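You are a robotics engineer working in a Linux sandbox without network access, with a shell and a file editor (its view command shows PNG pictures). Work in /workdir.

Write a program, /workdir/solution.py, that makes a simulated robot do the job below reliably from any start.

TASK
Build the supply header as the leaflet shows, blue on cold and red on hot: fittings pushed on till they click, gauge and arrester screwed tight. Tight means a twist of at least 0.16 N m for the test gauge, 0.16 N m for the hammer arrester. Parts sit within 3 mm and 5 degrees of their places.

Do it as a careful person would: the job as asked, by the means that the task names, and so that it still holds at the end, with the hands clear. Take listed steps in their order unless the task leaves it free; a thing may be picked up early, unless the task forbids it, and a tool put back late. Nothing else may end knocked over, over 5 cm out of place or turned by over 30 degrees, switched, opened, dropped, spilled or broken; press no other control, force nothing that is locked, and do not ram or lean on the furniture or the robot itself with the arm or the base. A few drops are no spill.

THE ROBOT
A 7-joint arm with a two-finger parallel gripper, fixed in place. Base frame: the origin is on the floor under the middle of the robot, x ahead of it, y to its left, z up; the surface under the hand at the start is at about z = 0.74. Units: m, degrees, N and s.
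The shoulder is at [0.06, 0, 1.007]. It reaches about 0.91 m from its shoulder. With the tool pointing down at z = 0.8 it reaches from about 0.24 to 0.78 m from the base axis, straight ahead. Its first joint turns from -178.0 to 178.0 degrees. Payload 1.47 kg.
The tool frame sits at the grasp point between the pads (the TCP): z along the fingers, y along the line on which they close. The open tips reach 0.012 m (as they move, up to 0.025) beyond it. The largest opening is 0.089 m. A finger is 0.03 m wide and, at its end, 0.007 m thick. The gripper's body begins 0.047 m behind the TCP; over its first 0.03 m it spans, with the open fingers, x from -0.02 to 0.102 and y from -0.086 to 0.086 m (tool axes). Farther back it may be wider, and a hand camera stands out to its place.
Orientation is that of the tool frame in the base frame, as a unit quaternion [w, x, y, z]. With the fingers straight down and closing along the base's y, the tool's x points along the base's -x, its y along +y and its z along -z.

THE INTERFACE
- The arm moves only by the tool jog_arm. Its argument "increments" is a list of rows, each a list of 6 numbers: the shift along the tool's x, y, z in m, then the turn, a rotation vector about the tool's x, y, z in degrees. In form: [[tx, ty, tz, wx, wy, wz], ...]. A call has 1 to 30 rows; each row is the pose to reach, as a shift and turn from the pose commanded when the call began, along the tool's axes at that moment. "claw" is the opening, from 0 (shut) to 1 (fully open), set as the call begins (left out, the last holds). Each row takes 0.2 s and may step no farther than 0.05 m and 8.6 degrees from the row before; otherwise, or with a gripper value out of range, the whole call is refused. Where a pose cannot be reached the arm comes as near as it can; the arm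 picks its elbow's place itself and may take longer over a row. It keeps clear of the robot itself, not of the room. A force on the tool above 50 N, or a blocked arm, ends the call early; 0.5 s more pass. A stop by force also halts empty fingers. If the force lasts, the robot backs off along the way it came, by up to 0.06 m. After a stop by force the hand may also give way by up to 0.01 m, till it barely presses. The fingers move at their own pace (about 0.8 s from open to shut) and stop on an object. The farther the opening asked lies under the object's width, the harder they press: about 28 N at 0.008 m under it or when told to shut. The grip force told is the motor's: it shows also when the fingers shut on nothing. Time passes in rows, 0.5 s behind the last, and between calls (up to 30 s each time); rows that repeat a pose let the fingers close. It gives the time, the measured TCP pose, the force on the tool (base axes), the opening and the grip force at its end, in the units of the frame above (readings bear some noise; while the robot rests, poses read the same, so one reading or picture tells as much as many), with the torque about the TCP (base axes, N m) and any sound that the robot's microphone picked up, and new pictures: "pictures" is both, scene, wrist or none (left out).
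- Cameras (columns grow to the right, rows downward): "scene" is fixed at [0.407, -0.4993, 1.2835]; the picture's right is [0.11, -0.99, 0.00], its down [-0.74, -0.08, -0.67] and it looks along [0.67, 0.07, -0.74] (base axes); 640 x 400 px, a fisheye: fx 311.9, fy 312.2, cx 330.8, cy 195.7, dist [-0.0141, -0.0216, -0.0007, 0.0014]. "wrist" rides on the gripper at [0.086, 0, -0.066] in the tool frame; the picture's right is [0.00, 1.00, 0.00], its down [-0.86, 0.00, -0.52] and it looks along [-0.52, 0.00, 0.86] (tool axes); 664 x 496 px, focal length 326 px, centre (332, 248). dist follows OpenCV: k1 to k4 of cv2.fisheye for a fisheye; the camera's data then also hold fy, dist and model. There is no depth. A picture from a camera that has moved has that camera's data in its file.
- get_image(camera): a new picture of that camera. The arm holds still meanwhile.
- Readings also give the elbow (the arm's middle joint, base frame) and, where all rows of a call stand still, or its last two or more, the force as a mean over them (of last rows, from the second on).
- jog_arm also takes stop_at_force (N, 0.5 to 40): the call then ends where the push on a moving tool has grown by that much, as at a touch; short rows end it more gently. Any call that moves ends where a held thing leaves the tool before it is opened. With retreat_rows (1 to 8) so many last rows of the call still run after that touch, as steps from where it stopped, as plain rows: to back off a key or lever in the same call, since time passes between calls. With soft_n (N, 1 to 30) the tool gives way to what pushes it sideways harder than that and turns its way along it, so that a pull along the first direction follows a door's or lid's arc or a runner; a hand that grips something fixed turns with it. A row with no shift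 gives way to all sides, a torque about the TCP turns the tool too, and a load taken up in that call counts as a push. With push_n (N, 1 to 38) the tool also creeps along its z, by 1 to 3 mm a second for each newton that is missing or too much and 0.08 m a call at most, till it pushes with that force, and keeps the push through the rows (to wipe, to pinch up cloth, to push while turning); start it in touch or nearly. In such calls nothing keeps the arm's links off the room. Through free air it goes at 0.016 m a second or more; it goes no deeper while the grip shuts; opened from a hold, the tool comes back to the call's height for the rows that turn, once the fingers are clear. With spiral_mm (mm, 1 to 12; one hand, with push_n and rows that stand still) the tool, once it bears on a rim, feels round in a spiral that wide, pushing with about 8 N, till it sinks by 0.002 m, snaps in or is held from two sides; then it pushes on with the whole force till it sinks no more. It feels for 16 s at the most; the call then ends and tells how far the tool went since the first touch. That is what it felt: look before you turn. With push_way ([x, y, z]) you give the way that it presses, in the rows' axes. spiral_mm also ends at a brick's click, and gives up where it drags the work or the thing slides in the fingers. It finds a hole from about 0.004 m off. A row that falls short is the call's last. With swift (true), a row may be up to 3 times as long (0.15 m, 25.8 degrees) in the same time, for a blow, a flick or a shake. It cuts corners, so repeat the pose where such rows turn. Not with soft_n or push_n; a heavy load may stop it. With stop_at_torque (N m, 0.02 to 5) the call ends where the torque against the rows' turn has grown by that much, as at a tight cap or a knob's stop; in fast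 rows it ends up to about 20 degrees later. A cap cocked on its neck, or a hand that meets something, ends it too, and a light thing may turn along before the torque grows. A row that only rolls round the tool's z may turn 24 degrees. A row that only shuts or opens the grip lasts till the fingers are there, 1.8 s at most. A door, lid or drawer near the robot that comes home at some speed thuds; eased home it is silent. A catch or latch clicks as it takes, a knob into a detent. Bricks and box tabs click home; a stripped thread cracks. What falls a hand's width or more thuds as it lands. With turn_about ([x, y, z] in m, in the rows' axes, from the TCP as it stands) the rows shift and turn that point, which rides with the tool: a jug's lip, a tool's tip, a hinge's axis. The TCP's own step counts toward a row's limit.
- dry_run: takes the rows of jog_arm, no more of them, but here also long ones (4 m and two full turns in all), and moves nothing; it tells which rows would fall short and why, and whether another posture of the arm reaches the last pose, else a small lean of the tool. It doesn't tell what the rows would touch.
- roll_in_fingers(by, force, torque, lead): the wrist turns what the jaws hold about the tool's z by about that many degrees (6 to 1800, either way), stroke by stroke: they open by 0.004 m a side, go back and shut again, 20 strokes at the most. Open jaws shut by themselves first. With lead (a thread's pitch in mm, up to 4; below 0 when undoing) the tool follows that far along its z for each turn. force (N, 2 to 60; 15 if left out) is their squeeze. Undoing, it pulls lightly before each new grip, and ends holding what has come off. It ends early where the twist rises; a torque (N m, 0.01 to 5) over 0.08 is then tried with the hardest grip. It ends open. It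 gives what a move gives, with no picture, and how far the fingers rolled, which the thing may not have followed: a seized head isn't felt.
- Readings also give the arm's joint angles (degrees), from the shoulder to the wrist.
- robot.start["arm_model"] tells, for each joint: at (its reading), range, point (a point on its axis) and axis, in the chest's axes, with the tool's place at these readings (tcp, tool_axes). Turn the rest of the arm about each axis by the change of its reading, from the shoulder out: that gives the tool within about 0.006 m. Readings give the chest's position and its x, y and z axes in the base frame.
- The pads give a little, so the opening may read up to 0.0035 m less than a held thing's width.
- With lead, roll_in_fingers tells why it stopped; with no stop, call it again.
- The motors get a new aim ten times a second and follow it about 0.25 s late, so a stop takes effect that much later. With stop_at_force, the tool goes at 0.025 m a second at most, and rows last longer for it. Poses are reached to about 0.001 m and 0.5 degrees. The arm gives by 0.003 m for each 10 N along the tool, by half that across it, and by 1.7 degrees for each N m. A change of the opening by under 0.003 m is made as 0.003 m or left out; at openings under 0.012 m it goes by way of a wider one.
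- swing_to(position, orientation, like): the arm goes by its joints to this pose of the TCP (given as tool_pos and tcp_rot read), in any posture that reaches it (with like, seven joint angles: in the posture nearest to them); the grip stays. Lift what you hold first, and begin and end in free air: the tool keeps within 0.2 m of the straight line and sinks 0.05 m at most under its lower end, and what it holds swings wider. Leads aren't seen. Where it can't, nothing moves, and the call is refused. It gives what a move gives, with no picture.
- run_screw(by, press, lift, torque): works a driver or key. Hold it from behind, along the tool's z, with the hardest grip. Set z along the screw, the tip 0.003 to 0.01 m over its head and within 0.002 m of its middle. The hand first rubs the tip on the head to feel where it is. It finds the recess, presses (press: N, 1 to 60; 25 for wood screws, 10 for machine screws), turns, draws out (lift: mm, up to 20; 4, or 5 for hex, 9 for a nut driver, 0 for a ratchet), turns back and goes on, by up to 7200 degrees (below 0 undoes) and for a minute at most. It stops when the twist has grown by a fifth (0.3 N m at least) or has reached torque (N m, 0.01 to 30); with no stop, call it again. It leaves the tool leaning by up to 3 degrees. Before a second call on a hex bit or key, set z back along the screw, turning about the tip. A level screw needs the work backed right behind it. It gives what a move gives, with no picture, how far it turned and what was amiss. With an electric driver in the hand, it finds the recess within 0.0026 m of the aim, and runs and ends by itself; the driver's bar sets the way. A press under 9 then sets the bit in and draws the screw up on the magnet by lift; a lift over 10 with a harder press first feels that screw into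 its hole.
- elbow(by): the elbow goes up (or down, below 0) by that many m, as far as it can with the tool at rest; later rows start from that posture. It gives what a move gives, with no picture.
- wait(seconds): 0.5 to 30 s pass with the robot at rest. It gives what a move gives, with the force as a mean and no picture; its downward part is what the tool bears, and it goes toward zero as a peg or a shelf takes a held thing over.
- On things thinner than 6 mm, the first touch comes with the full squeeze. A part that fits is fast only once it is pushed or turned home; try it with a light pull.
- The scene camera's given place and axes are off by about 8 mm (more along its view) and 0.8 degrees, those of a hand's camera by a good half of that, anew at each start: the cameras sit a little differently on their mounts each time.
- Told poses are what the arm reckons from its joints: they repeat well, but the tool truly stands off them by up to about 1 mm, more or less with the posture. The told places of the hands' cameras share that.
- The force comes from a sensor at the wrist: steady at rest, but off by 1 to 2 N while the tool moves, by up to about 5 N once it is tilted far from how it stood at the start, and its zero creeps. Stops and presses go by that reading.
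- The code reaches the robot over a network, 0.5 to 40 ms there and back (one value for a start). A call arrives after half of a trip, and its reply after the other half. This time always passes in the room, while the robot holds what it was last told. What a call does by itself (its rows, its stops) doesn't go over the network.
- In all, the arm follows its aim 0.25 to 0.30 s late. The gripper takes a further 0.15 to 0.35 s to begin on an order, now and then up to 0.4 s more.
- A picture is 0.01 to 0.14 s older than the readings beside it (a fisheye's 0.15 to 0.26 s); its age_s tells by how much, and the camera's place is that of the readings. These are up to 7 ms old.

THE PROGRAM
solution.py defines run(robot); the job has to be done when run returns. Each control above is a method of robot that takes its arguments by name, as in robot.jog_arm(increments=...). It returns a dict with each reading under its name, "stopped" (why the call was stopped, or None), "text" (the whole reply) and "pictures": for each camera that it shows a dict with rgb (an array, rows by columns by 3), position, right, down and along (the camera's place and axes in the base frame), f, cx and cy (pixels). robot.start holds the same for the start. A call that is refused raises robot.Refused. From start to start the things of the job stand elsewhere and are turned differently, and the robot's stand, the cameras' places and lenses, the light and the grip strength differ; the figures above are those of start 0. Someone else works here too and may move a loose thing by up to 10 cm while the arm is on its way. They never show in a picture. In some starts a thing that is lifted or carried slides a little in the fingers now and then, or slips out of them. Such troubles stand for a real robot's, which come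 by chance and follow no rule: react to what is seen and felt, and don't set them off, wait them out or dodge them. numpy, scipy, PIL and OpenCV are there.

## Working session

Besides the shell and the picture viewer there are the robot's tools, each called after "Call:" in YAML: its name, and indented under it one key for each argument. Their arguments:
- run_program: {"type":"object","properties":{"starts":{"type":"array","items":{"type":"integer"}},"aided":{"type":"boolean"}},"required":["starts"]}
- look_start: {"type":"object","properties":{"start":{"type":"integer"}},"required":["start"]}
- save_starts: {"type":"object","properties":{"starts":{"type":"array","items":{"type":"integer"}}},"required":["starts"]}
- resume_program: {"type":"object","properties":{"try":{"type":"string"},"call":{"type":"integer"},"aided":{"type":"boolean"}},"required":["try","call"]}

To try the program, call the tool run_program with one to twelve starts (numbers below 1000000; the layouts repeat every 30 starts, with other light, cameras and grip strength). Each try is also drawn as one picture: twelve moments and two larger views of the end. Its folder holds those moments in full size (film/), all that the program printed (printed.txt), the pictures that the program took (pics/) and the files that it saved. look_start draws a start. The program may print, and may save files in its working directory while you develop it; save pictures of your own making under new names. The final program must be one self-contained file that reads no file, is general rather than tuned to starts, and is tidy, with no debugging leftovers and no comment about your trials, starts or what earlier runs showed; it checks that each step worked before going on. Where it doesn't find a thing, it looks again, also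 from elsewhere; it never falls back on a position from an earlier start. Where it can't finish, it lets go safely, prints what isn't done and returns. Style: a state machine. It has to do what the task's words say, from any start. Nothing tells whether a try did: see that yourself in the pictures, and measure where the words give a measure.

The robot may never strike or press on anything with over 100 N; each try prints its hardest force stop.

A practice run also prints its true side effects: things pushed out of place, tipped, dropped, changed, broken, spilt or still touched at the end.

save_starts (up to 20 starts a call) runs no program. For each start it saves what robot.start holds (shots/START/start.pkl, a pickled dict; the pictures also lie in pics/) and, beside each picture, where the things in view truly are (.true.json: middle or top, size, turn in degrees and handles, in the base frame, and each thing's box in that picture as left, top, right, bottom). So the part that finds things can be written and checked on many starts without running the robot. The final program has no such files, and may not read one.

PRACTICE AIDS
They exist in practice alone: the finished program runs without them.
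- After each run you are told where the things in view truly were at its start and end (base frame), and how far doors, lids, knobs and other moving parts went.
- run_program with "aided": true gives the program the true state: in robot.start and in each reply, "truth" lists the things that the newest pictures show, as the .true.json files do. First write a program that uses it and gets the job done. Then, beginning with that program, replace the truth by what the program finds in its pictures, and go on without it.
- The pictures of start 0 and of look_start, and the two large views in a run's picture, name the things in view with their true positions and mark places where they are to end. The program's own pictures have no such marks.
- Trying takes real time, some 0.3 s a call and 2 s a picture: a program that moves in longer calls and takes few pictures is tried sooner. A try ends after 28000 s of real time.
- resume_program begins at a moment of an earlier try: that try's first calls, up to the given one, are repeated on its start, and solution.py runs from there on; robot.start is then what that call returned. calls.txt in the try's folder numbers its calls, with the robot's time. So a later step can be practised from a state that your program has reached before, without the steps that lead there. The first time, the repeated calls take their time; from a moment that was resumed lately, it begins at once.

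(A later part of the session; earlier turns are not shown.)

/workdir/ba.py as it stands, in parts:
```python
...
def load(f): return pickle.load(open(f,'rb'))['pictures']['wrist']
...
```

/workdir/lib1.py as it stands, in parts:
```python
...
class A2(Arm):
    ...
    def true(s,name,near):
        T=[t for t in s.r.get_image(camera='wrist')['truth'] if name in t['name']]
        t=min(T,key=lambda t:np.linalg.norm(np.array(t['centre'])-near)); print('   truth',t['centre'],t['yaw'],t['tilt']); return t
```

```bash
cd /workdir; cat src/10_geometry.py src/20_solid.py src/30_things.py
```

```text
"""Builds the supply header: finds the parts with the wrist camera, stands up those that lie,
sets each on its seat in the leaflet's order, and screws it tight or presses it till it clicks."""
from dataclasses import dataclass

import cv2
import numpy as np
from scipy.optimize import least_squares
from scipy.spatial.transform import Rotation

MM = 0.001
TABLE_Z = 0.74
X, Y, Z = np.eye(3)


# ---------------------------------------------------------------- poses (4 x 4, singly or stacked)

def shift(*offset):
    offset = np.asarray(offset[0] if len(offset) == 1 else offset, float)
    pose = np.tile(np.eye(4), offset.shape[:-1] + (1, 1))
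    pose[..., :3, 3] = offset
    return pose


def turn(axis, degrees=1.0):
    """Turn about axis by degrees times the axis' length."""
    vector = np.asarray(degrees, float)[..., None] * np.asarray(axis, float)
    pose = np.tile(np.eye(4), vector.shape[:-1] + (1, 1))
    matrices = Rotation.from_rotvec(vector.reshape(-1, 3), degrees=True).as_matrix()
    pose[..., :3, :3] = matrices.reshape(vector.shape[:-1] + (3, 3))
    return pose


def nudge(step):
    """The pose of a step given as three shifts in m and three turns in degrees."""
    step = np.asarray(step, float)
    return shift(step[..., :3]) @ turn(step[..., 3:])


def step_of(pose):
    return np.r_[pose[:3, 3], Rotation.from_matrix(pose[:3, :3]).as_rotvec(degrees=True)]


def inverse(pose):
    return np.linalg.inv(pose)


def carry(pose, points):
    return points @ np.swapaxes(pose[..., :3, :3], -1, -2) + pose[..., None, :3, 3]


def place_of(pose):
    return pose[..., :3, 3]


def norm(vectors):
    return np.linalg.norm(vectors, axis=-1)


def unit(vectors):
    return vectors / np.maximum(norm(vectors)[..., None], 1e-12)


def angle_between(a, b):
    return np.degrees(np.arccos(np.clip((unit(a) * unit(b)).sum(-1), -1, 1)))


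def heading(vector):
    return np.degrees(np.arctan2(vector[..., 1], vector[..., 0]))


def wrapped(degrees):
    return (degrees + 180) % 360 - 180


def grid(*ranges):
    return np.stack(np.meshgrid(*ranges, indexing="ij"), -1).reshape(-1, len(ranges))


def all_products(first, second):
    return (first.reshape(-1, 1, 4, 4) @ second.reshape(1, -1, 4, 4)).reshape(-1, 4, 4)


# ---------------------------------------------------------------- shapes

GREY, DARK, WHITE, BRASS, COPPER, RED, BLUE, WOOD, ANY = range(9)


@dataclass
class Solid:
    """A union of boxes and tapered rods. size: half edges, or the two end radii and half length.
    Only pieces that are marked exact lend their outline to a fit."""
    frame: np.ndarray
    size: np.ndarray
    is_box: np.ndarray
    colour: np.ndarray
    exact: np.ndarray

    def at(self, pose):
        return Solid(pose @ self.frame, self.size, self.is_box, self.colour, self.exact)

    def __add__(self, other):
        return Solid(*(np.concatenate(pair) for pair in zip(vars(self).values(), vars(other).values())))

    def only(self, which):
        return Solid(*(field[which] for field in vars(self).values()))

    def cast(self, eye, rays):
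        """Distance along each ray to the first piece that it meets, and that piece (-1: none)."""
        depth, piece = np.full(len(rays), np.inf), np.full(len(rays), -1)
        for i, (frame, (a, b, half)) in enumerate(zip(self.frame, self.size)):
            o = (eye - frame[:3, 3]) @ frame[:3, :3]
            radius = norm(self.size[i])
            near = np.flatnonzero(rays @ (frame[:3, 3] - eye) > np.sqrt(o @ o - radius ** 2)
                                  if o @ o > radius ** 2 else np.ones(len(rays)))
            d = rays[near] @ frame[:3, :3] + 1e-12
            sides = np.sort([(-self.size[i] - o) / d, (self.size[i] - o) / d], axis=0)
            if self.is_box[i]:
                enter, leave = sides[0].max(1), sides[1].min(1)
            else:
                slope = (b - a) / (2 * half)
                level, growth = (a + b) / 2 + slope * o[2], slope * d[:, 2]
                square = d[:, 0] ** 2 + d[:, 1] ** 2 - growth ** 2
                linear = d[:, :2] @ o[:2] - level * growth
                spread = linear ** 2 - square * (o[:2] @ o[:2] - level ** 2)
                root = np.sqrt(np.maximum(spread, 0))
                enter = np.where((square < 0) & (growth < 0), -np.inf, (-linear - root) / square)
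                leave = np.where((square < 0) & (growth > 0), np.inf, (-linear + root) / square)
                enter = np.maximum(enter, sides[0][:, 2])
                leave = np.where(spread < 0, -np.inf, np.minimum(leave, sides[1][:, 2]))
            first = (enter < leave) & (enter > 0) & (enter < depth[near])
            depth[near[first]], piece[near[first]] = enter[first], i
        return depth, piece

    def distance(self, points):
        """Distance from each point to the nearest piece, negative inside."""
        nearest = np.full(points.shape[:-1], np.inf, np.float32)
        points = points.astype(np.float32)
        for frame, size, is_box in zip(self.frame.astype(np.float32), self.size.astype(np.float32), self.is_box):
            x, y, z = np.moveaxis((points - frame[:3, 3]) @ frame[:3, :3], -1, 0)
            if is_box:
                out = [abs(x) - size[0], abs(y) - size[1], abs(z) - size[2]]
            else:
                out = [np.sqrt(x * x + y * y) - size[:2].max(), abs(z) - size[2]]
            beyond = np.sqrt(sum(np.maximum(o, 0) ** 2 for o in out))
            nearest = np.minimum(nearest, beyond + np.minimum(np.maximum.reduce(out), 0))
        return nearest

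    def outline(self, eye, spacing):
        """Points on the rims, edges and flanks that may show as an outline: places, directions, pieces."""
        places, ways, pieces = [], [], []
        for i in np.flatnonzero(self.exact):
            frame, (a, b, half), lines, curves = self.frame[i], self.size[i], [], []
            if self.is_box[i]:
                corners = grid(*[(-1, 1)] * 3) * self.size[i]
                lines = [(corners[j], corners[j + bit]) for j in range(8) for bit in (1, 2, 4) if not j & bit]
            else:
                for radius, z in ((a, -half), (b, half)):
                    t = np.linspace(0, 2 * np.pi, max(12, int(2 * np.pi * radius / spacing)), endpoint=False)
                    curves.append((np.c_[radius * np.cos(t), radius * np.sin(t), z + 0 * t],
                                   np.c_[-np.sin(t), np.cos(t), 0 * t]))
                o = (eye - frame[:3, 3]) @ frame[:3, :3]
                cosine = ((a + b) / 2 + (b - a) / (2 * half) * o[2]) / norm(o[:2])
                if abs(cosine) < 1:
                    for t in np.arctan2(o[1], o[0]) + np.arccos(cosine) * np.array([-1, 1]):
                        side = np.array([np.cos(t), np.sin(t), 0])
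                        lines.append((a * side - half * Z, b * side + half * Z))
            for start, end in lines:
                count = int(np.clip(round(norm(end - start) / spacing), 0, 60))
                t = (np.arange(count)[:, None] + 0.5) / max(count, 1)
                curves.append((start + t * (end - start), unit(end - start) + 0 * t))
            for points, directions in curves:
                places.append(carry(frame, points))
                ways.append(directions @ frame[:3, :3].T)
                pieces.append(np.full(len(points), i))
        return np.concatenate(places), np.concatenate(ways), np.concatenate(pieces)

    def skin(self, spacing):
        """Even samples of the outer surface: places, outward normals as long as the area, colours."""
        places, normals, colours = [], [], []
        for i, (frame, size) in enumerate(zip(self.frame, self.size)):
            (a, b, half), patches = size, []
            if self.is_box[i]:
                counts = np.maximum(1, np.round(2 * size / spacing)).astype(int)
                for axis, sign in grid(range(3), (-1, 1)):
                    ticks = [[sign] if k == axis else (2 * np.arange(n) + 1) / n - 1 for k, n in enumerate(counts)]
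                    points = grid(*ticks) * size
                    area = 4 * size.prod() / size[axis] / len(points)
                    patches.append((points, np.tile(sign * area * np.eye(3)[axis], (len(points), 1))))
            else:
                for (r0, z0), (r1, z1) in (((0, -half), (a, -half)), ((a, -half), (b, half)), ((b, half), (0, half))):
                    rings = max(1, round(np.hypot(r1 - r0, z1 - z0) / spacing))
                    for k in range(rings):
                        r, z = r0 + (r1 - r0) * (k + 0.5) / rings, z0 + (z1 - z0) * (k + 0.5) / rings
                        count = max(3, round(2 * np.pi * r / spacing))
                        t = 2 * np.pi * (np.arange(count) + k / 2) / count
                        side = np.c_[np.cos(t), np.sin(t), 0 * t]
                        patches.append((r * side + z * Z,
                                        ((z1 - z0) * side + (r0 - r1) * Z) * 2 * np.pi * r / count / rings))
            places.append(carry(frame, np.concatenate([p for p, _ in patches])))
            normals.append(np.concatenate([n for _, n in patches]) @ frame[:3, :3].T)
            colours.append(np.full(len(places[-1]), self.colour[i]))
        places, normals, colours = map(np.concatenate, (places, normals, colours))
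        outer = self.distance(places + 0.05 * MM * unit(normals)) > 0
        return places[outer], normals[outer], colours[outer]


def box(xs, ys, zs, colour, exact=True):
    """A box from its spans in mm."""
    spans = np.array([xs, ys, zs]) * MM
    return Solid(shift(spans.mean(1))[None], abs(np.diff(spans).T) / 2,
                 np.array([True]), np.array([colour]), np.array([exact]))


def rod(z0, z1, r0, colour, r1=None, exact=True):
    """A rod along z from its ends and radii in mm."""
    size = np.array([[r0, r0 if r1 is None else r1, (z1 - z0) / 2]]) * MM
    return Solid(shift(0, 0, (z0 + z1) / 2 * MM)[None], size,
                 np.array([False]), np.array([colour]), np.array([exact]))


def union(*solids):
    return sum(solids[1:], solids[0])


# ---------------------------------------------------------------- the things of the job
# A part's frame lies in the middle of its lower end, z up its axis, a valve's lever towards x.
# The board's frame lies on the table under its middle, x from the hot pipe to the cold one.

def valve_shape(colour):
    return union(rod(0, 4, 11.5, WHITE), rod(4, 17, 13, BRASS), rod(17, 45, 12.5, BRASS, exact=False),
                 rod(45, 58, 13, BRASS), rod(58, 62, 11.5, colour),
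                 rod(-0.1, 62.1, 8.5, ANY, exact=False),
                 rod(12, 20, 4, BRASS, exact=False).at(shift(0, 0, 31 * MM) @ turn(Y, 90)),
                 box((19, 27), (-7.5, 7.5), (23, 59), colour))


def tail_shape(colour):
    return union(rod(0, 19.5, 8, colour), rod(19.5, 22.5, 8, DARK), rod(22.5, 80, 8, colour))


CAP = union(rod(0, 4, 11.5, WHITE), rod(4, 17, 13, BRASS), rod(17, 22, 13, BRASS, 11.5),
            rod(22, 26.5, 11.5, BRASS), rod(26.5, 28, 11.5, BRASS, 10), rod(-0.1, 1, 8.5, ANY, exact=False))
ARRESTER = union(rod(0, 16, 14.3, BRASS, exact=False), rod(16, 22, 12.5, COPPER, 14.3), rod(22, 50, 14.3, COPPER),
                 rod(50, 76, 14.6, WHITE), rod(76, 94, 14.3, COPPER), rod(94, 102, 14.3, COPPER, 10))
GAUGE = union(rod(0, 26, 11, BRASS, exact=False), rod(26, 47.8, 25, DARK), rod(47, 48, 23.5, WHITE))


def manifold(colour, side):
    """One pipe with its clamps and outlets; the other is the same, turned end for end."""
    lying = shift(0, 0, 32 * MM) @ turn(X, -90)
    pipe = union(rod(-147, 147, 14.3, COPPER), rod(147, 162, 15.3, COPPER), rod(-162, -147, 15.3, COPPER),
                 rod(162, 171, 13, BRASS, exact=False), rod(171, 178, 10, BRASS, exact=False)).at(lying)
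    stub = union(rod(40, 50, 10, COPPER), rod(50, 79.5, 8, COPPER))
    stud = union(rod(36, 60, 12 - side, BRASS, exact=False), rod(60, 71.5, 8.4 - 1.9 * side, BRASS))
    return union(pipe, stud.at(shift(0, -120 * MM * side, 0)),
                 *[stub.at(shift(0, y * MM * side, 0)) for y in (115, 40, -35)],
                 *[box((-20, 20), (y - 7, y + 7), (12, 52), colour, exact=False) for y in (-77.5, 77.5)],
                 box((27 * side, 43 * side), (-25, 25), (12, 12.2), colour)).at(shift(40 * MM * side, 0, 0))


BOARD = union(box((-88, 88), (-175, 175), (0, 12), WOOD), manifold(BLUE, 1), manifold(RED, -1))
RACK = box((-25, 25), (-75, 75), (0, 17), WOOD)
LEAFLET = box((0, 4), (-210, 210), (0, 300), WHITE).at(turn(Y, 30))
TABLE = box((-2000, 2000), (-2000, 2000), (-50, 0), GREY, exact=False).at(shift(0, 0, TABLE_Z))

CAMERA = shift(0.0865, 0, -0.0655) @ turn(Y, -31) @ turn(Z, 90)
FULL_OPENING = 0.089


def tip_reach(opening):
    """How far the finger tips stand beyond the TCP; they swing on links 55 mm long."""
    return np.sqrt(0.055 ** 2 - (opening / 2 - 0.009) ** 2) - 0.030


def fingers(opening):
    finger = union(box((-15, 15), (0, 7), (-16, 0), DARK), box((-15, 15), (0, 10), (-44, -16), DARK),
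                   box((-15, 15), (2, 18), (-52, -44), DARK), box((-16, 16), (4, 41), (-76, -52), DARK))
    finger = finger.at(shift(0, opening / 2, tip_reach(opening)))
    return finger + finger.at(turn(Z, 180))


@dataclass(eq=False)
class Kind:
    name: str
    shape: Solid
    length: float
    radius: float
    colour: int              # what shows most of it
    grips: tuple             # heights on its axis where the finger tips may end, best first
    lever: float = 0.0       # how far the lever stands out beyond the body
    lead: float = 0.0        # pitch in mm if it is screwed on

    def __post_init__(self):
        self.skin = self.shape.skin(self.radius / 1.6)
        self.fine_skin = self.shape.skin(self.radius / 4)

    def resting_poses(self):
        """The ways it can rest on the table, with its middle over the origin; the usual ones first."""
        spins = turn(Z, np.arange(0, 360, 15.0))
        ends = spins if self.lever else spins[:1]
        middle = shift(0, 0, -self.length / 2)
        standing = shift(0, 0, TABLE_Z + self.length / 2) @ ends
        lying = shift(0, 0, TABLE_Z + self.radius) @ spins @ turn(X, 90)
        rolls = (-11, 191) if self.lever else (0,)
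        return [standing @ middle, *[lying @ turn(Z, roll) @ middle for roll in rolls],
                standing @ turn(X, 180) @ middle]


END_CAP = Kind("end cap", CAP, 0.028, 0.013, BRASS, (0.004,))
TEST_GAUGE = Kind("test gauge", GAUGE, 0.048, 0.025, WHITE, (0.027,), lead=1.8)
HAMMER_ARRESTER = Kind("hammer arrester", ARRESTER, 0.102, 0.0145, COPPER, (0.06,), lead=1.8)
BLUE_VALVE = Kind("blue valve", valve_shape(BLUE), 0.062, 0.013, BRASS, (0.03,), lever=0.014)
RED_VALVE = Kind("red valve", valve_shape(RED), 0.062, 0.013, BRASS, (0.03,), lever=0.014)
BLUE_TAIL = Kind("blue tail", tail_shape(BLUE), 0.080, 0.008, BLUE, (0.03,))
RED_TAIL = Kind("red tail", tail_shape(RED), 0.080, 0.008, RED, (0.03,))
KINDS = (END_CAP, TEST_GAUGE, HAMMER_ARRESTER, BLUE_VALVE, RED_VALVE, BLUE_TAIL, RED_TAIL)


@dataclass(eq=False)
class Part:
    kind: Kind
    pose: np.ndarray

    @property
    def solid(self):
        return self.kind.shape.at(self.pose)

    @property
    def middle(self):
        return place_of(self.pose) + self.pose[:3, 2] * self.kind.length / 2

    @property
    def tilt(self):
        return angle_between(self.pose[:3, 2], Z)
```

```bash
cd /workdir; cat src/40_vision.py
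```

```text
# ---------------------------------------------------------------- seeing

# Colours relative to the table's grey: log red/green, log blue/green, their spread along and
# across that hue, log brightness and its spread.
COLOURS = np.array([[0.001, 0.00, 0.06, 0.06, -0.08, 0.25], [0.03, -0.03, 0.12, 0.12, -1.2, 0.40],
                    [0.04, -0.06, 0.08, 0.07, 0.75, 0.25], [0.25, -0.76, 0.18, 0.07, 0.35, 0.60],
                    [0.60, -0.47, 0.18, 0.07, 0.20, 0.60], [1.00, -0.10, 0.25, 0.10, 0.40, 0.50],
                    [-0.36, 0.53, 0.20, 0.12, 0.25, 0.50], [0.165, -0.25, 0.06, 0.05, 0.25, 0.35]], np.float32)


class Picture:
    """A wrist picture with the chance of each colour at each pixel."""

    def __init__(self, shot, tool, opening, mount, around):
        self.rgb = np.asarray(shot["rgb"], np.float32)
        self.focal, self.centre = shot["f"], np.array([shot["cx"], shot["cy"]]) - 0.5
        self.size = np.array(self.rgb.shape[1::-1])
        self.told = shift(shot["position"])
        self.told[:3, :3] = Rotation.from_matrix(np.c_[shot["right"], shot["down"], shot["along"]]).as_matrix()
        self.camera, self.tool = self.told @ mount, tool
        self.fingers = fingers(opening).at(tool)
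        self.chances = self.classify(self.colours_of(around + self.fingers, 8) == GREY)

    def classify(self, on_table):
        logs = np.log(cv2.GaussianBlur(self.rgb, (0, 0), 0.6) + 4)
        sample = logs[on_table & (np.ptp(logs, axis=2) < 0.35) & (logs.max(2) > 3.5)]
        logs = logs - np.median(sample if len(sample) > 2000 else logs.reshape(-1, 3), axis=0)
        red, blue, bright = logs[..., 0] - logs[..., 1], logs[..., 2] - logs[..., 1], logs.max(2)
        chances = []
        for a, b, along, across, level, spread in COLOURS:
            hue = np.hypot(a, b)
            misfit = (((red * a + blue * b) / hue - hue) / along) ** 2 + ((blue * a - red * b) / hue / across) ** 2
            misfit += ((bright - level) / spread) ** 2
            chances.append((1 + misfit / 12) ** -7.5 / (along * across * spread))
        return np.array(chances) / sum(chances)

    def project(self, points, camera=None):
        seen = carry(inverse(self.camera if camera is None else camera), points)
        return self.centre + self.focal * seen[..., :2] / np.maximum(seen[..., 2:], 1e-3)

    def rays(self, pixels, camera=None):
        camera = self.camera if camera is None else camera
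        return unit(np.c_[(pixels - self.centre) / self.focal, np.ones(len(pixels))]) @ camera[:3, :3].T

    def frames(self, pixels, border=0):
        return ((pixels >= border) & (pixels <= self.size - 1 - border)).all(-1)

    def colours_of(self, solid, step=2):
        """The picture that this solid alone would give, -1 where it isn't."""
        rows, columns = (np.arange(0, n, step) + (step - 1) / 2 for n in self.size[::-1])
        _, piece = solid.cast(place_of(self.camera), self.rays(grid(rows, columns)[:, ::-1]))
        colours = np.where(piece < 0, -1, solid.colour[piece]).reshape(len(rows), len(columns))
        return np.kron(colours, np.ones((step, step), np.int8))[:self.size[1], :self.size[0]]

    def evidence(self, known):
        """For each colour, -1 to 1: how much each pixel speaks for a new thing of that colour.
        Pixels that the known things account for say nothing."""
        evidence = np.concatenate([2 * self.chances - 1, np.zeros_like(self.chances[:1])])
        self.discount(evidence, known + self.fingers)
        return evidence

    def discount(self, evidence, solid):
        expected, seen = self.colours_of(solid), self.chances.argmax(0)
        for colour in set(np.unique(expected)) - {-1, GREY}:
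            near = cv2.dilate((expected == colour).astype(np.uint8), np.ones((7, 7))) > 0
            if colour == ANY:
                evidence[:, near] = 0
            elif colour == WOOD:
                evidence[WOOD, near] = 0
            else:
                evidence[:, near & (seen == colour)] = 0

    def agreement(self, evidence, skin, poses):
        """For each pose: the area of the skin that the picture bears out less the area that it
        belies, and the area on which the picture has a say."""
        places, normals, colours = skin
        score, say = np.zeros((2, len(poses)))
        middles = carry(poses, places.mean(0)[None])[:, 0]
        framed = np.flatnonzero(self.frames(self.project(middles), -60))
        for some in np.array_split(framed, 1 + len(framed) * len(places) // 200000):
            seen = (inverse(self.camera) @ poses[some]).astype(np.float32)
            x, y, z = np.moveaxis(seen[:, :3] @ np.c_[places, np.ones(len(places))].T.astype(np.float32), 1, 0)
            eyes = -np.einsum("nij,ni->nj", seen[:, :3, :3], seen[:, :3, 3])
            area = np.maximum(eyes @ normals.T - (places * normals).sum(1), 0) / np.sqrt(x * x + y * y + z * z)
            scale = self.focal / np.maximum(z, 1e-3)
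            u, v = (x * scale + self.centre[0] + 0.5).astype(int), (y * scale + self.centre[1] + 0.5).astype(int)
            inside = (u > 0) & (u < self.size[0]) & (v > 0) & (v < self.size[1])
            value = area * inside * evidence[colours, v * inside, u * inside]
            score[some], say[some] = value.sum(1), abs(value).sum(1)
        return score, say

    def sample(self, image, pixels):
        pixels = pixels.astype(np.float32)
        return cv2.remap(image, pixels[..., 0], pixels[..., 1], cv2.INTER_LINEAR, borderMode=cv2.BORDER_REPLICATE)

    def edges(self, camera, solid, others, reach):
        """Looks for the solid's outline within reach pixels of where it should be. Gives the outline
        points that were found, their normals and places in the picture, and how many were tried."""
        eye, scene = place_of(camera), solid + others + self.fingers
        spacing = 4 * norm(place_of(solid.frame) - eye).min() / self.focal
        points, ways, pieces = solid.outline(eye, spacing)
        pixels = self.project(points, camera)
        normals = unit(self.project(points + 0.1 * MM * ways, camera) - pixels)[:, ::-1] * [1, -1]
        keep = self.frames(pixels, reach + 4)
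        points, pixels, normals, pieces = points[keep], pixels[keep], normals[keep], pieces[keep]
        probes = pixels + np.array([-2.5, -0.3, 0.3, 2.5])[:, None, None] * normals
        depth, piece = (a.reshape(4, -1) for a in scene.cast(eye, self.rays(probes.reshape(-1, 2), camera)))
        colour = np.where(piece < 0, ANY, scene.colour[piece])
        flip = piece[2] == pieces
        normals[flip], colour[:, flip] = -normals[flip], colour[::-1, flip]
        keep = ((piece[1] == pieces) != flip) & (colour[0] == colour[1]) & (colour[2] == colour[3])
        keep &= (colour[1] != colour[2]) & (colour[1] != ANY) & (depth[1:3].min(0) > norm(points - eye) - 4 * MM)
        points, pixels, normals, inner, outer = (a[keep] for a in (points, pixels, normals, colour[1], colour[2]))
        if not len(points):
            return points, normals, pixels, 0
        offsets, each = np.arange(-reach - 3, reach + 3.1, 0.5), np.arange(len(points))
        lines = pixels[:, None] + offsets[:, None] * normals[:, None]
        chances = np.array([self.sample(chance, lines) for chance in self.chances])
        plain = np.isin(outer, (GREY, DARK, ANY)) & (inner > WHITE)
        beyond = np.where(plain[:, None], 1 - chances[inner, each], chances[np.minimum(outer, WOOD), each])
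        total = np.cumsum(chances[inner, each] - beyond, axis=1)
        drop = (total[:, 5:-7] + total[:, 6:-6] - total[:, :-12] - total[:, 12:]) / 11
        best = (drop - 0.1 * abs(offsets[6:-6]) / reach).argmax(1)
        pixels = pixels + offsets[6:-6][best, None] * normals
        pixels = pixels + self.edge_offset(pixels, normals)[:, None] * normals
        keep = drop[each, best] > 0.45
        return points[keep], normals[keep], pixels[keep], len(points)

    def edge_offset(self, pixels, normals):
        """Where along the normals the inner colour has half given way to the outer one. A change of
        hue counts for more than one of brightness, as round things are shaded towards their outline."""
        offsets = np.arange(-3, 3.1, 0.5)
        line = self.sample(self.rgb, pixels[:, None] + offsets[:, None] * normals[:, None])
        inner, outer = line[:, :2].mean(1), line[:, -2:].mean(1)
        change = outer - inner
        change -= SHADING * unit(inner) * (change * unit(inner)).sum(1, keepdims=True)
        share = ((line[:, 2:-2] - inner[:, None]) * change[:, None]).sum(2)
        share /= np.maximum(((outer - inner) * change).sum(1, keepdims=True), 1e-6)
        return 2.25 - 0.5 * np.clip(share, -0.2, 1.2).sum(1)


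SHADING = 0.9


def fit_outlines(pictures, arrange, spread, others, reaches=(6, 3, 2)):
    """Finds the numbers, each within about its spread of zero, for which the things that
    arrange(numbers, i) gives as (camera, [(shape, pose), ...]) show as in picture i.
    Gives them with the share of each thing's outline that is matched."""
    numbers, spread = np.zeros(len(spread)), np.asarray(spread, float)

    def misses(numbers):
        layouts = [arrange(numbers, i) for i in range(len(pictures))]
        return np.concatenate([
            ((pictures[i].project(points, inverse(layouts[i][1][j][1]) @ layouts[i][0]) - pixels) * normals).sum(1)
            for i, j, points, normals, pixels, _ in found])

    for reach in reaches:
        found = []
        for i, picture in enumerate(pictures):
            camera, things = arrange(numbers, i)
            solids = [shape.at(pose) for shape, pose in things]
            for j, solid in enumerate(solids):
                points, *rest = picture.edges(camera, solid, union(others, *solids[:j], *solids[j + 1:]), reach)
                found.append((i, j, carry(inverse(things[j][1]), points), *rest))
        miss = misses(numbers)
        slopes = np.array([(misses(numbers + 0.01 * row) - miss) / 0.01 for row in np.diag(spread)]).T
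        step = np.zeros(len(spread))
        for width in np.geomspace(reach, max(0.5, reach / 5), 8):
            weighted = slopes.T / (1 + ((miss + slopes @ step) / width) ** 2) / 2
            step = -np.linalg.solve(weighted @ slopes + np.eye(len(spread)), weighted @ miss + numbers / spread)
        numbers = numbers + step * spread
    owner = np.concatenate([np.full(len(entry[2]), entry[1]) for entry in found])
    matched = owner[abs(misses(numbers)) < 1.2]
    return numbers, [(matched == j).sum() / max(10, sum(entry[5] for entry in found if entry[1] == j))
                     for j in range(len(things))]


class Search:
    """Looks for things in some pictures by what the known things leave unexplained."""

    def __init__(self, pictures, known):
        self.views = [(picture, picture.evidence(known)) for picture in pictures]

    def discount(self, solid):
        for picture, evidence in self.views:
            if picture.frames(picture.project(place_of(solid.frame)), -40).any():
                picture.discount(evidence, solid)

    def rate(self, skin, poses):
        return sum(np.array(picture.agreement(evidence, skin, poses)) for picture, evidence in self.views)

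    def spots(self, colour, height, pitch):
        """Places on a grid at which something of this colour shows at this height, at z = 0."""
        cells = []
        for picture, evidence in self.views:
            solid = cv2.erode((evidence[colour] > 0.3).astype(np.uint8), np.ones((3, 3)))
            rays, eye = picture.rays(np.argwhere(solid)[:, ::-1]), place_of(picture.camera)
            rays = rays[rays[:, 2] < -0.4]
            cells.append(np.round((eye + rays * (height - eye[2]) / rays[:, 2:]) / pitch)[:, :2])
        cells = np.unique(np.concatenate(cells) @ [1, 1j]) * pitch
        return np.c_[cells.real, cells.imag, np.zeros(len(cells))]

    def climb(self, skin, pose, steps, rounds=4):
        """Improves a pose by ever smaller steps: shifts and turns about its middle, in base axes."""
        steps = np.asarray(steps, float)
        moves = nudge(grid(*[(0, -step, step) if step else (0,) for step in steps]))
        for _ in range(rounds):
            middle = shift(carry(pose, skin[0].mean(0)[None])[0])
            for _ in range(3):
                poses = middle @ moves @ inverse(middle) @ pose
                best = self.rate(skin, poses)[0].argmax()
                pose = poses[best]
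                if best == 0:
                    break
            steps = steps / 2
            moves = nudge(grid(*[(0, -step, step) if step else (0,) for step in steps]))
        return pose

    def best_of(self, shape, spacing, poses, steps):
        """The best pose of a large thing near one of these, and how well it is borne out (-1 to 1)."""
        skin = shape.skin(spacing)
        if not len(poses):
            return np.eye(4), -1.0
        rough = [values[::max(1, len(skin[0]) // 250)] for values in skin]
        scores = self.rate(rough, poses)[0]
        poses = np.array([self.climb(skin, poses[i], steps) for i in np.argsort(-scores)[:4]])
        score, say = self.rate(skin, poses)
        best = score.argmax()
        return poses[best], score[best] / max(say[best], 0.25 * norm(skin[1]).sum() / 2)

    def candidates(self, kind, wanted):
        """Likely resting poses of this kind of part at the places that wanted() lets through."""
        for poses in kind.resting_poses():
            spots = self.spots(kind.colour, Part(kind, poses[0]).middle[2], 0.006)
            spots = spots[wanted(spots)]
            poses = all_products(shift(spots), poses).reshape(len(spots), len(poses), 4, 4)
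            score, say = self.rate(kind.skin, poses.reshape(-1, 4, 4)).reshape(2, *poses.shape[:2])
            score[score < 0.15 * say + 0.02 * kind.length * kind.radius] = 0
            while score.any():
                spot, way = np.unravel_index(score.argmax(), score.shape)
                score[norm(spots - spots[spot]) < 0.02] = 0
                yield Part(kind, self.climb(kind.fine_skin, poses[spot, way], [0.003, 0.003, 0, 0, 0, 6], 3))

    def parts(self, kinds, wanted):
        """The parts in view, found one after the other by how much each explains."""
        found, left = [], [part for kind in kinds for part in self.candidates(kind, wanted)]
        ratings = [self.rate(part.kind.fine_skin, part.pose[None])[:, 0] for part in left]
        while left:
            best = np.argmax([score * (1 - 0.0004 * part.tilt) for part, (score, _) in zip(left, ratings)])
            part, (score, say) = left.pop(best), ratings.pop(best)
            if score > 0.4 * say and score > 0.6 * part.kind.length * part.kind.radius:
                part.score = score / say, score / (2 * part.kind.length * part.kind.radius)
                found.append(part)
                self.discount(part.solid)
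                for i, other in enumerate(left):
                    if part.solid.distance(other.middle) < other.kind.radius * 0.7:
                        ratings[i] = np.zeros(2)
                    elif norm(other.middle - part.middle) < 0.15 and ratings[i][0] > 0:
                        again = self.rate(other.kind.fine_skin, other.pose[None])[:, 0]
                        ratings[i] = again * (again[0] > 0.5 * ratings[i][0])
        return found
```

```bash
cd /workdir; cat kin.py lib0.py lib1.py dev/common.py dev/t2.py
```

```text
import numpy as np
from scipy.spatial.transform import Rotation as Rot
J_POINT=np.array([[0.06,0,1.007],[0.06,0,1.007],[0.06,0,1.3],[0.1125,0,1.3],[0.035,0,1.6425],[0.035,0,1.6425],[-0.041,0,1.7395],[-0.041,0,1.8893]])
J_RANGE=np.radians([[-175,175],[-116,118],[-175,175],[-3,181],[-175,175],[-95,178],[-175,175]])
def fk(q):
    q=np.atleast_2d(q); n=len(q)
    R=np.tile(np.eye(3),(n,1,1)); p=np.tile(J_POINT[0],(n,1)); pts=[];axes=[]
    for i in range(7):
        c,s=np.cos(q[:,i]),np.sin(q[:,i]); M=np.zeros((n,3,3))
        a,b,k=(0,1,2) if i%2==0 else (2,0,1)
        M[:,a,a]=M[:,b,b]=c; M[:,b,a]=s; M[:,a,b]=-s; M[:,k,k]=1
        pts.append(p); axes.append(R[:,:,k]); R=R@M; p=p+R@(J_POINT[i+1]-J_POINT[i])
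    return p,R*[-1,-1,1],np.stack(pts,1),np.stack(axes,1)
def ik(p,R,q0=None,iters=40):
    p=np.atleast_2d(p); R=R.reshape(-1,3,3); n=len(p)
    if q0 is None:
        az=np.arctan2(p[:,1],p[:,0]-0.06)
        q=np.tile(np.radians([0,20,0,90,0,60,0]),(n,1)); q[:,0]=az
        _,R0,_,_=fk(q); M=R0.transpose(0,2,1)@R
        q[:,6]=np.arctan2(M[:,1,0]-M[:,0,1],M[:,0,0]+M[:,1,1])
    else: q=np.array(np.broadcast_to(q0,(n,7)))
    for it in range(iters):
        t,T,P,A=fk(q)
        e=np.c_[p-t,0.2*Rot.from_matrix(R@T.transpose(0,2,1)).as_rotvec()]
        J=np.concatenate([np.cross(A,t[:,None]-P),0.2*A],2).transpose(0,2,1)
        if q0 is None: J[:,:,2]=0
        dq=(J.transpose(0,2,1)@np.linalg.solve(J@J.transpose(0,2,1)+1e-4*np.eye(6),e[...,None]))[...,0]
        q=q+dq/np.maximum(1,np.abs(dq).max(1,keepdims=True)/0.3)
        q[:,3]=np.maximum(q[:,3],np.radians(26))
    return q,np.linalg.norm(e,axis=1)
import numpy as np, pickle
from scipy.spatial.transform import Rotation as Rot
def quat2R(q): return Rot.from_quat([q[1],q[2],q[3],q[0]]).as_matrix()
def R2quat(R):
    q=Rot.from_matrix(R).as_quat(); return [float(q[3]),float(q[0]),float(q[1]),float(q[2])]
DOWN=np.array([[-1.,0,0],[0,1,0],[0,0,-1]])
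def rot(axis,deg):
    a=np.array(axis,float); return Rot.from_rotvec(a/np.linalg.norm(a)*np.radians(deg)).as_matrix()
class Arm:
    def __init__(s,robot):
        s.r=robot; s.last=robot.start; s.p=np.array(robot.start['tool_pos']); s.R=quat2R(robot.start['tcp_rot']); s.n=0
    def meas(s): return np.array(s.last['tool_pos']),quat2R(s.last['tcp_rot'])
    def go(s,p,R=None,step=0.04,ang=8,**kw):
        p=np.array(p,float); R=s.R if R is None else R
        while True:
            d=s.R.T@(p-s.p); w=Rot.from_matrix(s.R.T@R).as_rotvec(degrees=True)
            n=max(1,int(np.ceil(max(np.linalg.norm(d)/step,np.linalg.norm(w)/ang))))
            m=min(n,30)
            rows=[list(map(float,np.r_[d,w]*(i+1)/n)) for i in range(m)]
            k=dict(kw)
            if m<n: k.pop('pictures',None)
            s.last=s.r.jog_arm(increments=rows,**k)
            s.p=s.p+s.R@d*m/n; s.R=s.R@Rot.from_rotvec(w*m/n,degrees=True).as_matrix()
            if s.last['stopped']:
                print('STOPPED',s.last['stopped']); s.p,s.R=s.meas(); break
            if m==n: break
        mp,mR=s.meas()
        if np.linalg.norm(mp-s.p)>0.003: print('off',mp-s.p); 
        return s.last
    def snap(s,name,cam='wrist'):
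        r=s.r.get_image(camera=cam)
        pickle.dump(r,open(f'{name}.pkl','wb'))
        return r
OUT=rot([0,0,1],180)@DOWN
CAM=np.array([0.086,0,-0.066])
class A2(Arm):
    def go(s,p,R=None,**kw):
        if R is None: R=s.R
        s.p,s.R=s.meas(); r=Arm.go(s,p,R,**kw); s.R=R; return r
    def swing(s,p,R):
        q,e=ik(np.array(p,float),R); q=np.degrees(q[0]); q[6]=(q[6]+180)%360-180
        s.last=s.r.swing_to(position=list(map(float,p)),orientation=R2quat(R),like=list(map(float,q))); s.R=R
    def hold(s,n=3,**kw):
        s.last=s.r.jog_arm(increments=[[0]*6]*n,**kw); return s.last
    def rel(s,d,n=1,w=(0,0,0),**kw):
        v=np.r_[s.R.T@np.array(d,float),w]
        s.last=s.r.jog_arm(increments=[list(map(float,v*(i+1)/n)) for i in range(n)],**kw); return s.last
    def rep(s,tag):
        L=s.last; known=('t:','tool_pos','tcp_rot','wrist_force','ft_torque','opening','grasp_force','joint','elbow','chest')
        print(tag,'t',L['t'],L['tool_pos'],'F',L['wrist_force'],'T',L['ft_torque'],L['stopped'] and L['stopped'][:140],'op',L['opening'],L['grasp_force'],{k:str(L[k])[:150] for k in L if k not in('text','truth','pictures','stopped','stops so far','mean force') and not k.startswith(known) and k!='t'})
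    def true(s,name,near):
        T=[t for t in s.r.get_image(camera='wrist')['truth'] if name in t['name']]
        t=min(T,key=lambda t:np.linalg.norm(np.array(t['centre'])-near)); print('   truth',t['centre'],t['yaw'],t['tilt']); return t
import sys,glob,pickle,json,time,types
import numpy as np, cv2
np.set_printoptions(precision=4,suppress=True,linewidth=170)
sys.path.insert(0,'/workdir')
src=''.join(open(f).read() for f in sorted(glob.glob('/workdir/src/*.py')))
S=types.ModuleType('S'); sys.modules['S']=S; exec(compile(src,'solution.py','exec'),S.__dict__)
globals().update({k:v for k,v in S.__dict__.items() if not k.startswith('__')})
PAL=np.array([(110,110,110),(0,0,0),(255,255,255),(0,220,255),(40,120,255),(0,0,220),(255,60,0),(120,160,190),(255,0,255)],'u1')
def loadp(f): return pickle.load(open(f,'rb'))['pictures']['wrist']
def tiles(ims,cols,out,scale=1):
    ims=[cv2.resize(i,None,fx=scale,fy=scale,interpolation=cv2.INTER_AREA if scale<1 else cv2.INTER_CUBIC) for i in ims]
    h=max(i.shape[0] for i in ims); w=max(i.shape[1] for i in ims)
    ims=[cv2.copyMakeBorder(i,0,h-i.shape[0],0,w-i.shape[1],0) for i in ims]
    while len(ims)%cols: ims.append(ims[0]*0)
    cv2.imwrite(out,np.vstack([np.hstack(ims[i:i+cols]) for i in range(0,len(ims),cols)]))
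def lying(c,yaw,L,r,lever=0):
    P=shift(c[0],c[1],TABLE_Z+r)@turn(Z,yaw)@turn(X,90)@shift(0,0,-L/2)
    return P@turn(Z,-11)@shift(-lever,0,0)@shift(0,0,0) if not lever else shift(-lever*np.cos(np.radians(yaw)),-lever*np.sin(np.radians(yaw)),0)@P@turn(Z,-11)
def pic(p,mount=np.eye(4),around=None,opening=0.0887):
    cam=np.eye(4); cam[:3]=np.array([p['right'],p['down'],p['along'],p['position']]).T
    return Picture(p,cam@inverse(CAMERA),opening,mount,TABLE if around is None else around)
def overlay(P,solid,camera=None):
    im=np.ascontiguousarray(P.rgb[...,::-1].astype('u1')); old=P.camera
    if camera is not None: P.camera=camera
    lab=P.colours_of(solid,1); P.camera=old
    im[cv2.morphologyEx((lab+1).astype('u1'),cv2.MORPH_GRADIENT,np.ones((2,2)))>0]=(0,255,0); return im
def classes(P): return PAL[P.chances.argmax(0)]
from common import *
ims=[]
for s in (1,3,6,7,11,16,22,27):
    P=pic(pickle.load(open(f'/workdir/shots/{s}/start.pkl','rb'))['pictures']['wrist']); ims.append(classes(P))
tiles(ims,4,'/workdir/tmp/a.png',0.7)
Ps=[pic(loadp(f'/workdir/runs/005_start0/{f}.pkl')) for f in [f'c{i}' for i in range(8)]+[f'd{i}' for i in range(8)]]
B0=shift(0.61,-0.11,TABLE_Z)
def calib(Ps):
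    def arrange(x,i): return Ps[i].told@nudge(x[:6])@nudge(x[9+6*i:15+6*i]),[(BOARD,B0@nudge([x[6],x[7],0,0,0,x[8]]))]
    t0=time.time(); x,q=fit_outlines(Ps,arrange,[.004]*3+[.5]*3+[.005,.005,2]+([.0004]*3+[.04]*3)*len(Ps),TABLE,(10,5,2,2))
    print(x[:3]*1000,x[3:6],x[6:8]*1000,x[8].round(3),q,round(time.time()-t0,1)); return x
for sh in (0,0.9):
    S.SHADING=sh
    x=calib(Ps); calib(Ps[0:8:2]); calib(Ps[1:8:2]); calib(Ps[8::2])
print((x[9:].reshape(-1,6)*[1000,1000,1000,1,1,1]).round(2)); np.save('/workdir/cal0b.npy',x)
```

View /workdir/start0/pics/000_scene.png

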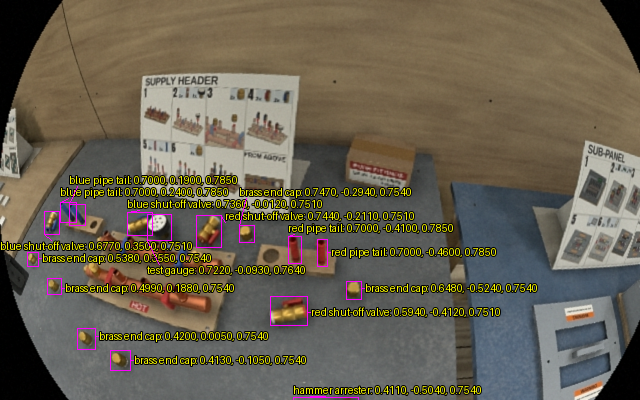

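View /workdir/start0/pics/000_wrist.png

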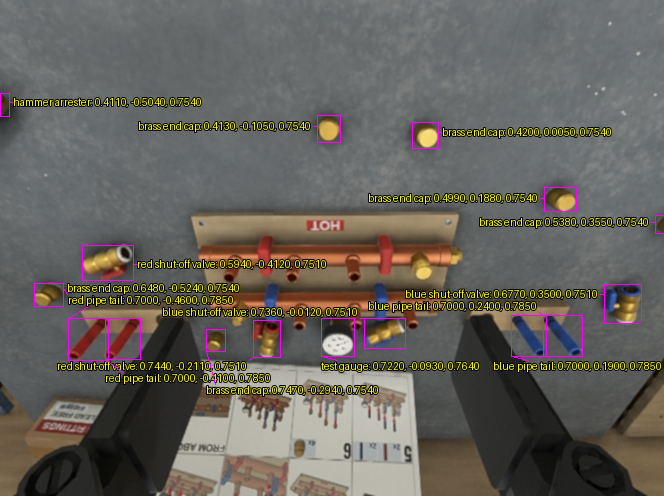

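```bash
cd /workdir; python -c "
import json,pickle
d=json.load(open('shots/0/pics/000_wrist.true.json'))
print(type(d)); 
for t in (d if isinstance(d,list) else d.get('things',d)): print(t)
s=pickle.load(open('shots/0/start.pkl','rb')); print(s.keys())
for n in range(30):
    s=pickle.load(open(f'shots/{n}/start.pkl','rb')); print(n,s['tool_pos'],s['tcp_rot'],s['chest position'], s['joint angles'])
print(s['arm_model'])
"; cat dump2.py; ls runs
```

```text
<class 'dict'>
{'name': 'blue shut-off valve', 'centre': [0.736, -0.012, 0.751], 'size': [0.026, 0.04, 0.062], 'yaw': 30.0, 'tilt': 90, 'foot_top_z': [0.735, 0.768], 'box': [364, 318, 405, 348]}
{'name': 'blue pipe tail', 'centre': [0.7, 0.24, 0.785], 'size': [0.016, 0.016, 0.08], 'yaw': -90.0, 'tilt': 0, 'foot_top_z': [0.745, 0.825], 'box': [543, 315, 582, 356]}
{'name': 'brass end cap', 'centre': [0.42, 0.005, 0.754], 'size': [0.026, 0.026, 0.028], 'yaw': -61.0, 'tilt': 0, 'foot_top_z': [0.74, 0.768], 'box': [412, 122, 438, 148]}
{'name': 'blue shut-off valve', 'centre': [0.677, 0.35, 0.751], 'size': [0.026, 0.04, 0.062], 'yaw': -73.0, 'tilt': 90, 'foot_top_z': [0.735, 0.768], 'box': [604, 284, 641, 323]}
{'name': 'blue pipe tail', 'centre': [0.7, 0.19, 0.785], 'size': [0.016, 0.016, 0.08], 'yaw': -90.0, 'tilt': 0, 'foot_top_z': [0.745, 0.825], 'box': [511, 315, 546, 356]}
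{'name': 'brass end cap', 'centre': [0.499, 0.188, 0.754], 'size': [0.026, 0.026, 0.028], 'yaw': -77.0, 'tilt': 0, 'foot_top_z': [0.74, 0.768], 'box': [544, 187, 576, 211]}
{'name': 'brass end cap', 'centre': [0.538, 0.355, 0.754], 'size': [0.026, 0.026, 0.028], 'yaw': 24.0, 'tilt': 0, 'foot_top_z': [0.74, 0.768], 'box': [655, 215, 664, 233]}
{'name': 'test gauge', 'centre': [0.722, -0.093, 0.764], 'size': [0.05, 0.05, 0.048], 'yaw': -108.0, 'tilt': 0, 'foot_top_z': [0.74, 0.788], 'box': [321, 318, 354, 356]}
{'name': 'red shut-off valve', 'centre': [0.744, -0.211, 0.751], 'size': [0.026, 0.04, 0.062], 'yaw': -104.0, 'tilt': 90, 'foot_top_z': [0.735, 0.768], 'box': [253, 320, 280, 357]}
{'name': 'red pipe tail', 'centre': [0.7, -0.46, 0.785], 'size': [0.016, 0.016, 0.08], 'yaw': -90.0, 'tilt': 0, 'foot_top_z': [0.745, 0.825], 'box': [68, 318, 108, 360]}
{'name': 'brass end cap', 'centre': [0.413, -0.105, 0.754], 'size': [0.026, 0.026, 0.028], 'yaw': -75.0, 'tilt': 0, 'foot_top_z': [0.74, 0.768], 'box': [317, 115, 340, 142]}
{'name': 'red shut-off valve', 'centre': [0.594, -0.412, 0.751], 'size': [0.026, 0.04, 0.062], 'yaw': 21.0, 'tilt': 90, 'foot_top_z': [0.735, 0.768], 'box': [82, 245, 133, 280]}
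{'name': 'red pipe tail', 'centre': [0.7, -0.41, 0.785], 'size': [0.016, 0.016, 0.08], 'yaw': -90.0, 'tilt': 0, 'foot_top_z': [0.745, 0.825], 'box': [105, 318, 140, 359]}
{'name': 'brass end cap', 'centre': [0.648, -0.524, 0.754], 'size': [0.026, 0.026, 0.028], 'yaw': 95.0, 'tilt': 0, 'foot_top_z': [0.74, 0.768], 'box': [34, 283, 63, 306]}
{'name': 'brass end cap', 'centre': [0.747, -0.294, 0.754], 'size': [0.026, 0.026, 0.028], 'yaw': 60.0, 'tilt': 0, 'foot_top_z': [0.74, 0.768], 'box': [206, 329, 225, 351]}
{'name': 'hammer arrester', 'centre': [0.411, -0.504, 0.754], 'size': [0.029, 0.029, 0.102], 'yaw': 40.0, 'tilt': 90, 'foot_top_z': [0.74, 0.769], 'box': [0, 93, 9, 116]}
dict_keys(['stopped', 'text', 't', 'tool_pos', 'tcp_rot', 'wrist_force', 'ft_torque', 'opening', 'grasp_force', 'joint angles', 'elbow', 'chest position', 'chest axes', 'pictures', 'arm_model'])
0 [0.4255, -0.1053, 1.071] [0.0, 0.0, 1.0, 0.0] [-0.0, 0.0001, 1.007] [-97.1, -46.0, 54.4, 116.3, 35.9, 93.9, 129.8]
1 [0.4213, -0.1912, 1.0147] [0.0, 0.0, 1.0, 0.0] [-0.0002, -0.0, 1.007] [-44.2, -13.7, 14.8, 122.9, 3.6, 70.4, 149.0]
2 [0.4577, 0.0675, 1.0174] [0.0, -0.001, 1.0, -0.001] [-0.0002, 0.0002, 1.0071] [52.5, -18.5, -37.7, 123.2, -11.9, 72.1, -160.2]
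3 [0.2987, 0.3723, 1.0162] [0.0, -0.001, 1.0, 0.0] [0.0001, -0.0001, 1.0068] [56.9, -6.8, 0.4, 116.3, 0.0, 70.5, -122.8]
4 [0.3616, 0.3914, 1.0793] [0.0, 0.001, 1.0, 0.001] [-0.0001, -0.0001, 1.0071] [49.5, 3.0, 3.0, 94.9, -0.1, 82.0, -127.5]
5 [0.405, -0.0091, 1.0335] [0.0, 0.0, 1.0, 0.0] [-0.0002, -0.0001, 1.0069] [73.6, -52.5, -50.8, 127.9, -37.9, 91.2, -144.1]
6 [0.2045, -0.3196, 1.0477] [0.001, 0.0, 1.0, 0.0] [-0.0001, -0.0002, 1.007] [-64.7, -25.0, -0.8, 127.8, -0.3, 77.2, 114.6]
7 [0.4061, 0.2222, 1.0619] [0.001, 0.0, 1.0, 0.0] [-0.0001, -0.0, 1.0071] [52.8, -14.0, -17.6, 115.3, -4.3, 78.0, -143.4]
8 [0.3919, 0.002, 1.0545] [0.0, 0.001, 1.0, 0.0] [0.0, 0.0002, 1.007] [82.0, -60.1, -48.5, 125.6, -41.2, 100.2, -136.1]
9 [0.3786, 0.1006, 1.1138] [0.0, 0.0, 1.0, 0.0] [0.0002, 0.0001, 1.0067] [67.8, -35.4, -34.0, 117.6, -18.9, 92.7, -141.9]
10 [0.3899, 0.0381, 1.1092] [0.0, 0.0, 1.0, 0.0] [-0.0, 0.0001, 1.0069] [76.8, -46.2, -42.8, 117.5, -29.7, 98.7, -140.8]
11 [0.4496, -0.0904, 1.032] [0.0, -0.001, 1.0, 0.0] [0.0001, -0.0002, 1.0069] [-41.4, -17.0, 24.8, 121.9, 7.3, 73.7, 160.4]
12 [0.4598, 0.0534, 1.0455] [0.0, 0.0, 1.0, -0.001] [0.0002, 0.0003, 1.0069] [48.3, -18.5, -35.0, 119.1, -10.9, 76.5, -162.7]
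13 [0.4428, 0.283, 1.0257] [0.0, 0.0, 1.0, 0.0] [-0.0, -0.0002, 1.007] [36.2, -0.5, 0.3, 107.8, 0.0, 72.6, -143.5]
14 [0.506, -0.0059, 1.01] [0.0, 0.0, 1.0, 0.0] [0.0, 0.0001, 1.0071] [90.3, -37.8, -72.6, 114.1, -36.3, 81.1, -151.7]
15 [0.4112, 0.3403, 1.0831] [0.0, 0.001, 1.0, -0.001] [-0.0001, 0.0001, 1.007] [42.5, 2.2, 1.6, 95.3, -0.1, 82.6, -135.8]
16 [0.5241, -0.0535, 1.0427] [0.0, 0.001, 1.0, 0.0] [-0.0001, -0.0001, 1.0069] [91.9, -38.3, -75.6, 104.7, -36.9, 87.1, -157.7]
17 [0.3399, 0.1441, 1.0485] [0.0, 0.0, 1.0, 0.0] [0.0001, 0.0, 1.0069] [61.9, -36.8, -25.6, 132.5, -15.2, 81.8, -136.8]
18 [0.4205, 0.2309, 1.0068] [0.0, 0.0, 1.0, 0.0] [0.0001, -0.0002, 1.0071] [40.7, -9.3, -7.5, 120.3, -1.3, 68.9, -146.3]
19 [0.4259, 0.3217, 1.04] [0.0, 0.001, 1.0, -0.001] [0.0001, -0.0, 1.0069] [39.3, 1.6, 2.1, 103.1, -0.1, 75.4, -138.6]
20 [0.4601, -0.136, 1.0399] [-0.001, 0.0, 1.0, 0.001] [0.0002, 0.0, 1.0069] [-50.9, -12.6, 29.0, 116.5, 6.3, 74.8, 155.8]
21 [0.4779, 0.047, 1.0762] [0.0, 0.0, 1.0, 0.0] [-0.0, -0.0001, 1.0069] [88.2, -33.9, -61.6, 109.4, -29.4, 88.5, -147.9]
22 [0.4739, -0.2469, 1.0111] [0.001, -0.001, 1.0, -0.001] [0.0002, 0.0001, 1.007] [-25.5, 0.8, -5.3, 108.7, 0.1, 70.3, 149.1]
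23 [0.3862, -0.241, 1.1009] [0.0, -0.002, 1.0, 0.0] [-0.0, 0.0002, 1.0071] [-39.7, -13.8, 2.8, 109.4, 0.6, 84.4, 142.8]
24 [0.3581, -0.2931, 1.1165] [-0.001, 0.001, 1.0, 0.0] [-0.0002, 0.0, 1.007] [-31.7, -11.1, -11.2, 104.0, -2.2, 87.0, 137.5]
25 [0.4139, 0.2071, 1.0319] [0.0, 0.0, 1.0, 0.0] [0.0, -0.0, 1.0071] [63.5, -15.4, -29.5, 120.1, -7.8, 73.6, -142.9]
26 [0.378, -0.267, 1.0936] [0.001, 0.0, 1.0, 0.0] [0.0001, 0.0001, 1.007] [-36.4, -12.2, -3.2, 109.0, -0.6, 83.1, 140.5]
27 [0.4366, -0.1525, 1.0927] [0.0, 0.0, 1.0, 0.001] [0.0001, -0.0, 1.0071] [-45.9, -14.9, 20.4, 110.7, 5.2, 83.3, 153.3]
28 [0.4115, 0.2115, 1.0246] [0.0, 0.0, 1.0, 0.0] [-0.0, 0.0001, 1.007] [54.7, -14.2, -21.2, 121.2, -5.3, 72.1, -144.3]
29 [0.4332, -0.1634, 1.0331] [0.0, 0.0, 1.0, 0.0] [-0.0001, 0.0001, 1.0071] [-42.3, -14.5, 16.6, 120.5, 4.3, 73.5, 152.6]
{'at': [-42.28, -14.47, 16.61, 120.48, 4.31, 73.45, 152.59], 'range': [[-175.0, 175.0], [-116.0, 118.0], [-175.0, 175.0], [-3.0, 181.0], [-175.0, 175.0], [-95.0, 178.0], [-175.0, 175.0]], 'point': [[0.06, 0.0, 0.0], [0.06, 0.0, 0.0], [0.0058, 0.0493, 0.2837], [0.052, 0.0276, 0.2963], [0.3657, -0.1284, 0.2728], [0.3657, -0.1284, 0.2728], [0.4332, -0.1634, 0.1758]], 'axis': [[0.0, 0.0, 1.0], [0.6728, 0.7398, 0.0], [-0.1849, 0.1681, 0.9683], [0.4399, 0.8952, -0.0714], [0.8511, -0.441, -0.2849], [0.4602, 0.8878, 0.0006], [0.0002, 0.0005, -1.0]], 'slides': [False, False, False, False, False, False, False], 'tcp': [0.4332, -0.1633, 0.026], 'tool_axes': [[-1.0, -0.0002, -0.0002], [-0.0002, 1.0, 0.0005], [0.0002, 0.0005, -1.0]]}
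import json,pickle,cv2
import numpy as np
img=np.full((900,1500,3),255,np.uint8)
def P(x,y): return (int(750-y*1000),int(1100-x*1000))
img2=img.copy()
cols={'bsv':(255,0,0),'rsv':(0,0,255),'bec':(0,180,200),'ha':(0,0,0),'tg':(0,160,0),'bpt':(255,150,150),'rpt':(150,150,255)}
for s in range(30):
    th={}
    for c in ('scene','wrist'):
        for t in json.load(open(f'shots/{s}/pics/000_{c}.true.json'))['things']:
            th[(t['name'],tuple(t['centre']))]=t
    T=[(''.join(x[0] for x in t['name'].split()),t) for t in th.values()]
    b=[t['centre'] for n,t in T if n=='bpt']; r=[t['centre'] for n,t in T if n=='rpt']
    c=(np.mean(b,0)+np.mean(r,0))/2
    far=max(np.hypot(*t['centre'][:2]) for n,t in T)
    print(s,c.round(3),sorted(np.round(np.array(b+r)[:,1]-c[1],3)), 'tilts',{(n,t['tilt']) for n,t in T if n in('ha','tg','bec','bsv','rsv')}-{('ha',90),('tg',0),('bec',0),('bsv',90),('rsv',90)}, 'far',[(n,round(float(np.hypot(*t['centre'][:2])),2)) for n,t in T if np.hypot(*t['centre'][:2])>0.8])
    for n,t in T:
        cv2.circle(img,P(*t['centre'][:2]),4,cols[n],-1)
        cv2.circle(img2,P(t['centre'][0]-c[0]+0.7,t['centre'][1]-c[1]),4,cols[n],-1)
for r in (0.7,0.8,0.9): cv2.circle(img,P(0,0),int(r*1000),(128,128,128),1)
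cv2.imwrite('tmp/lay.png',np.vstack([img[130:800],img2[130:800]]))
002_start1
004_start0
005_start0
006_start0
007_start0
008_start0
009_start0
010_start6
```

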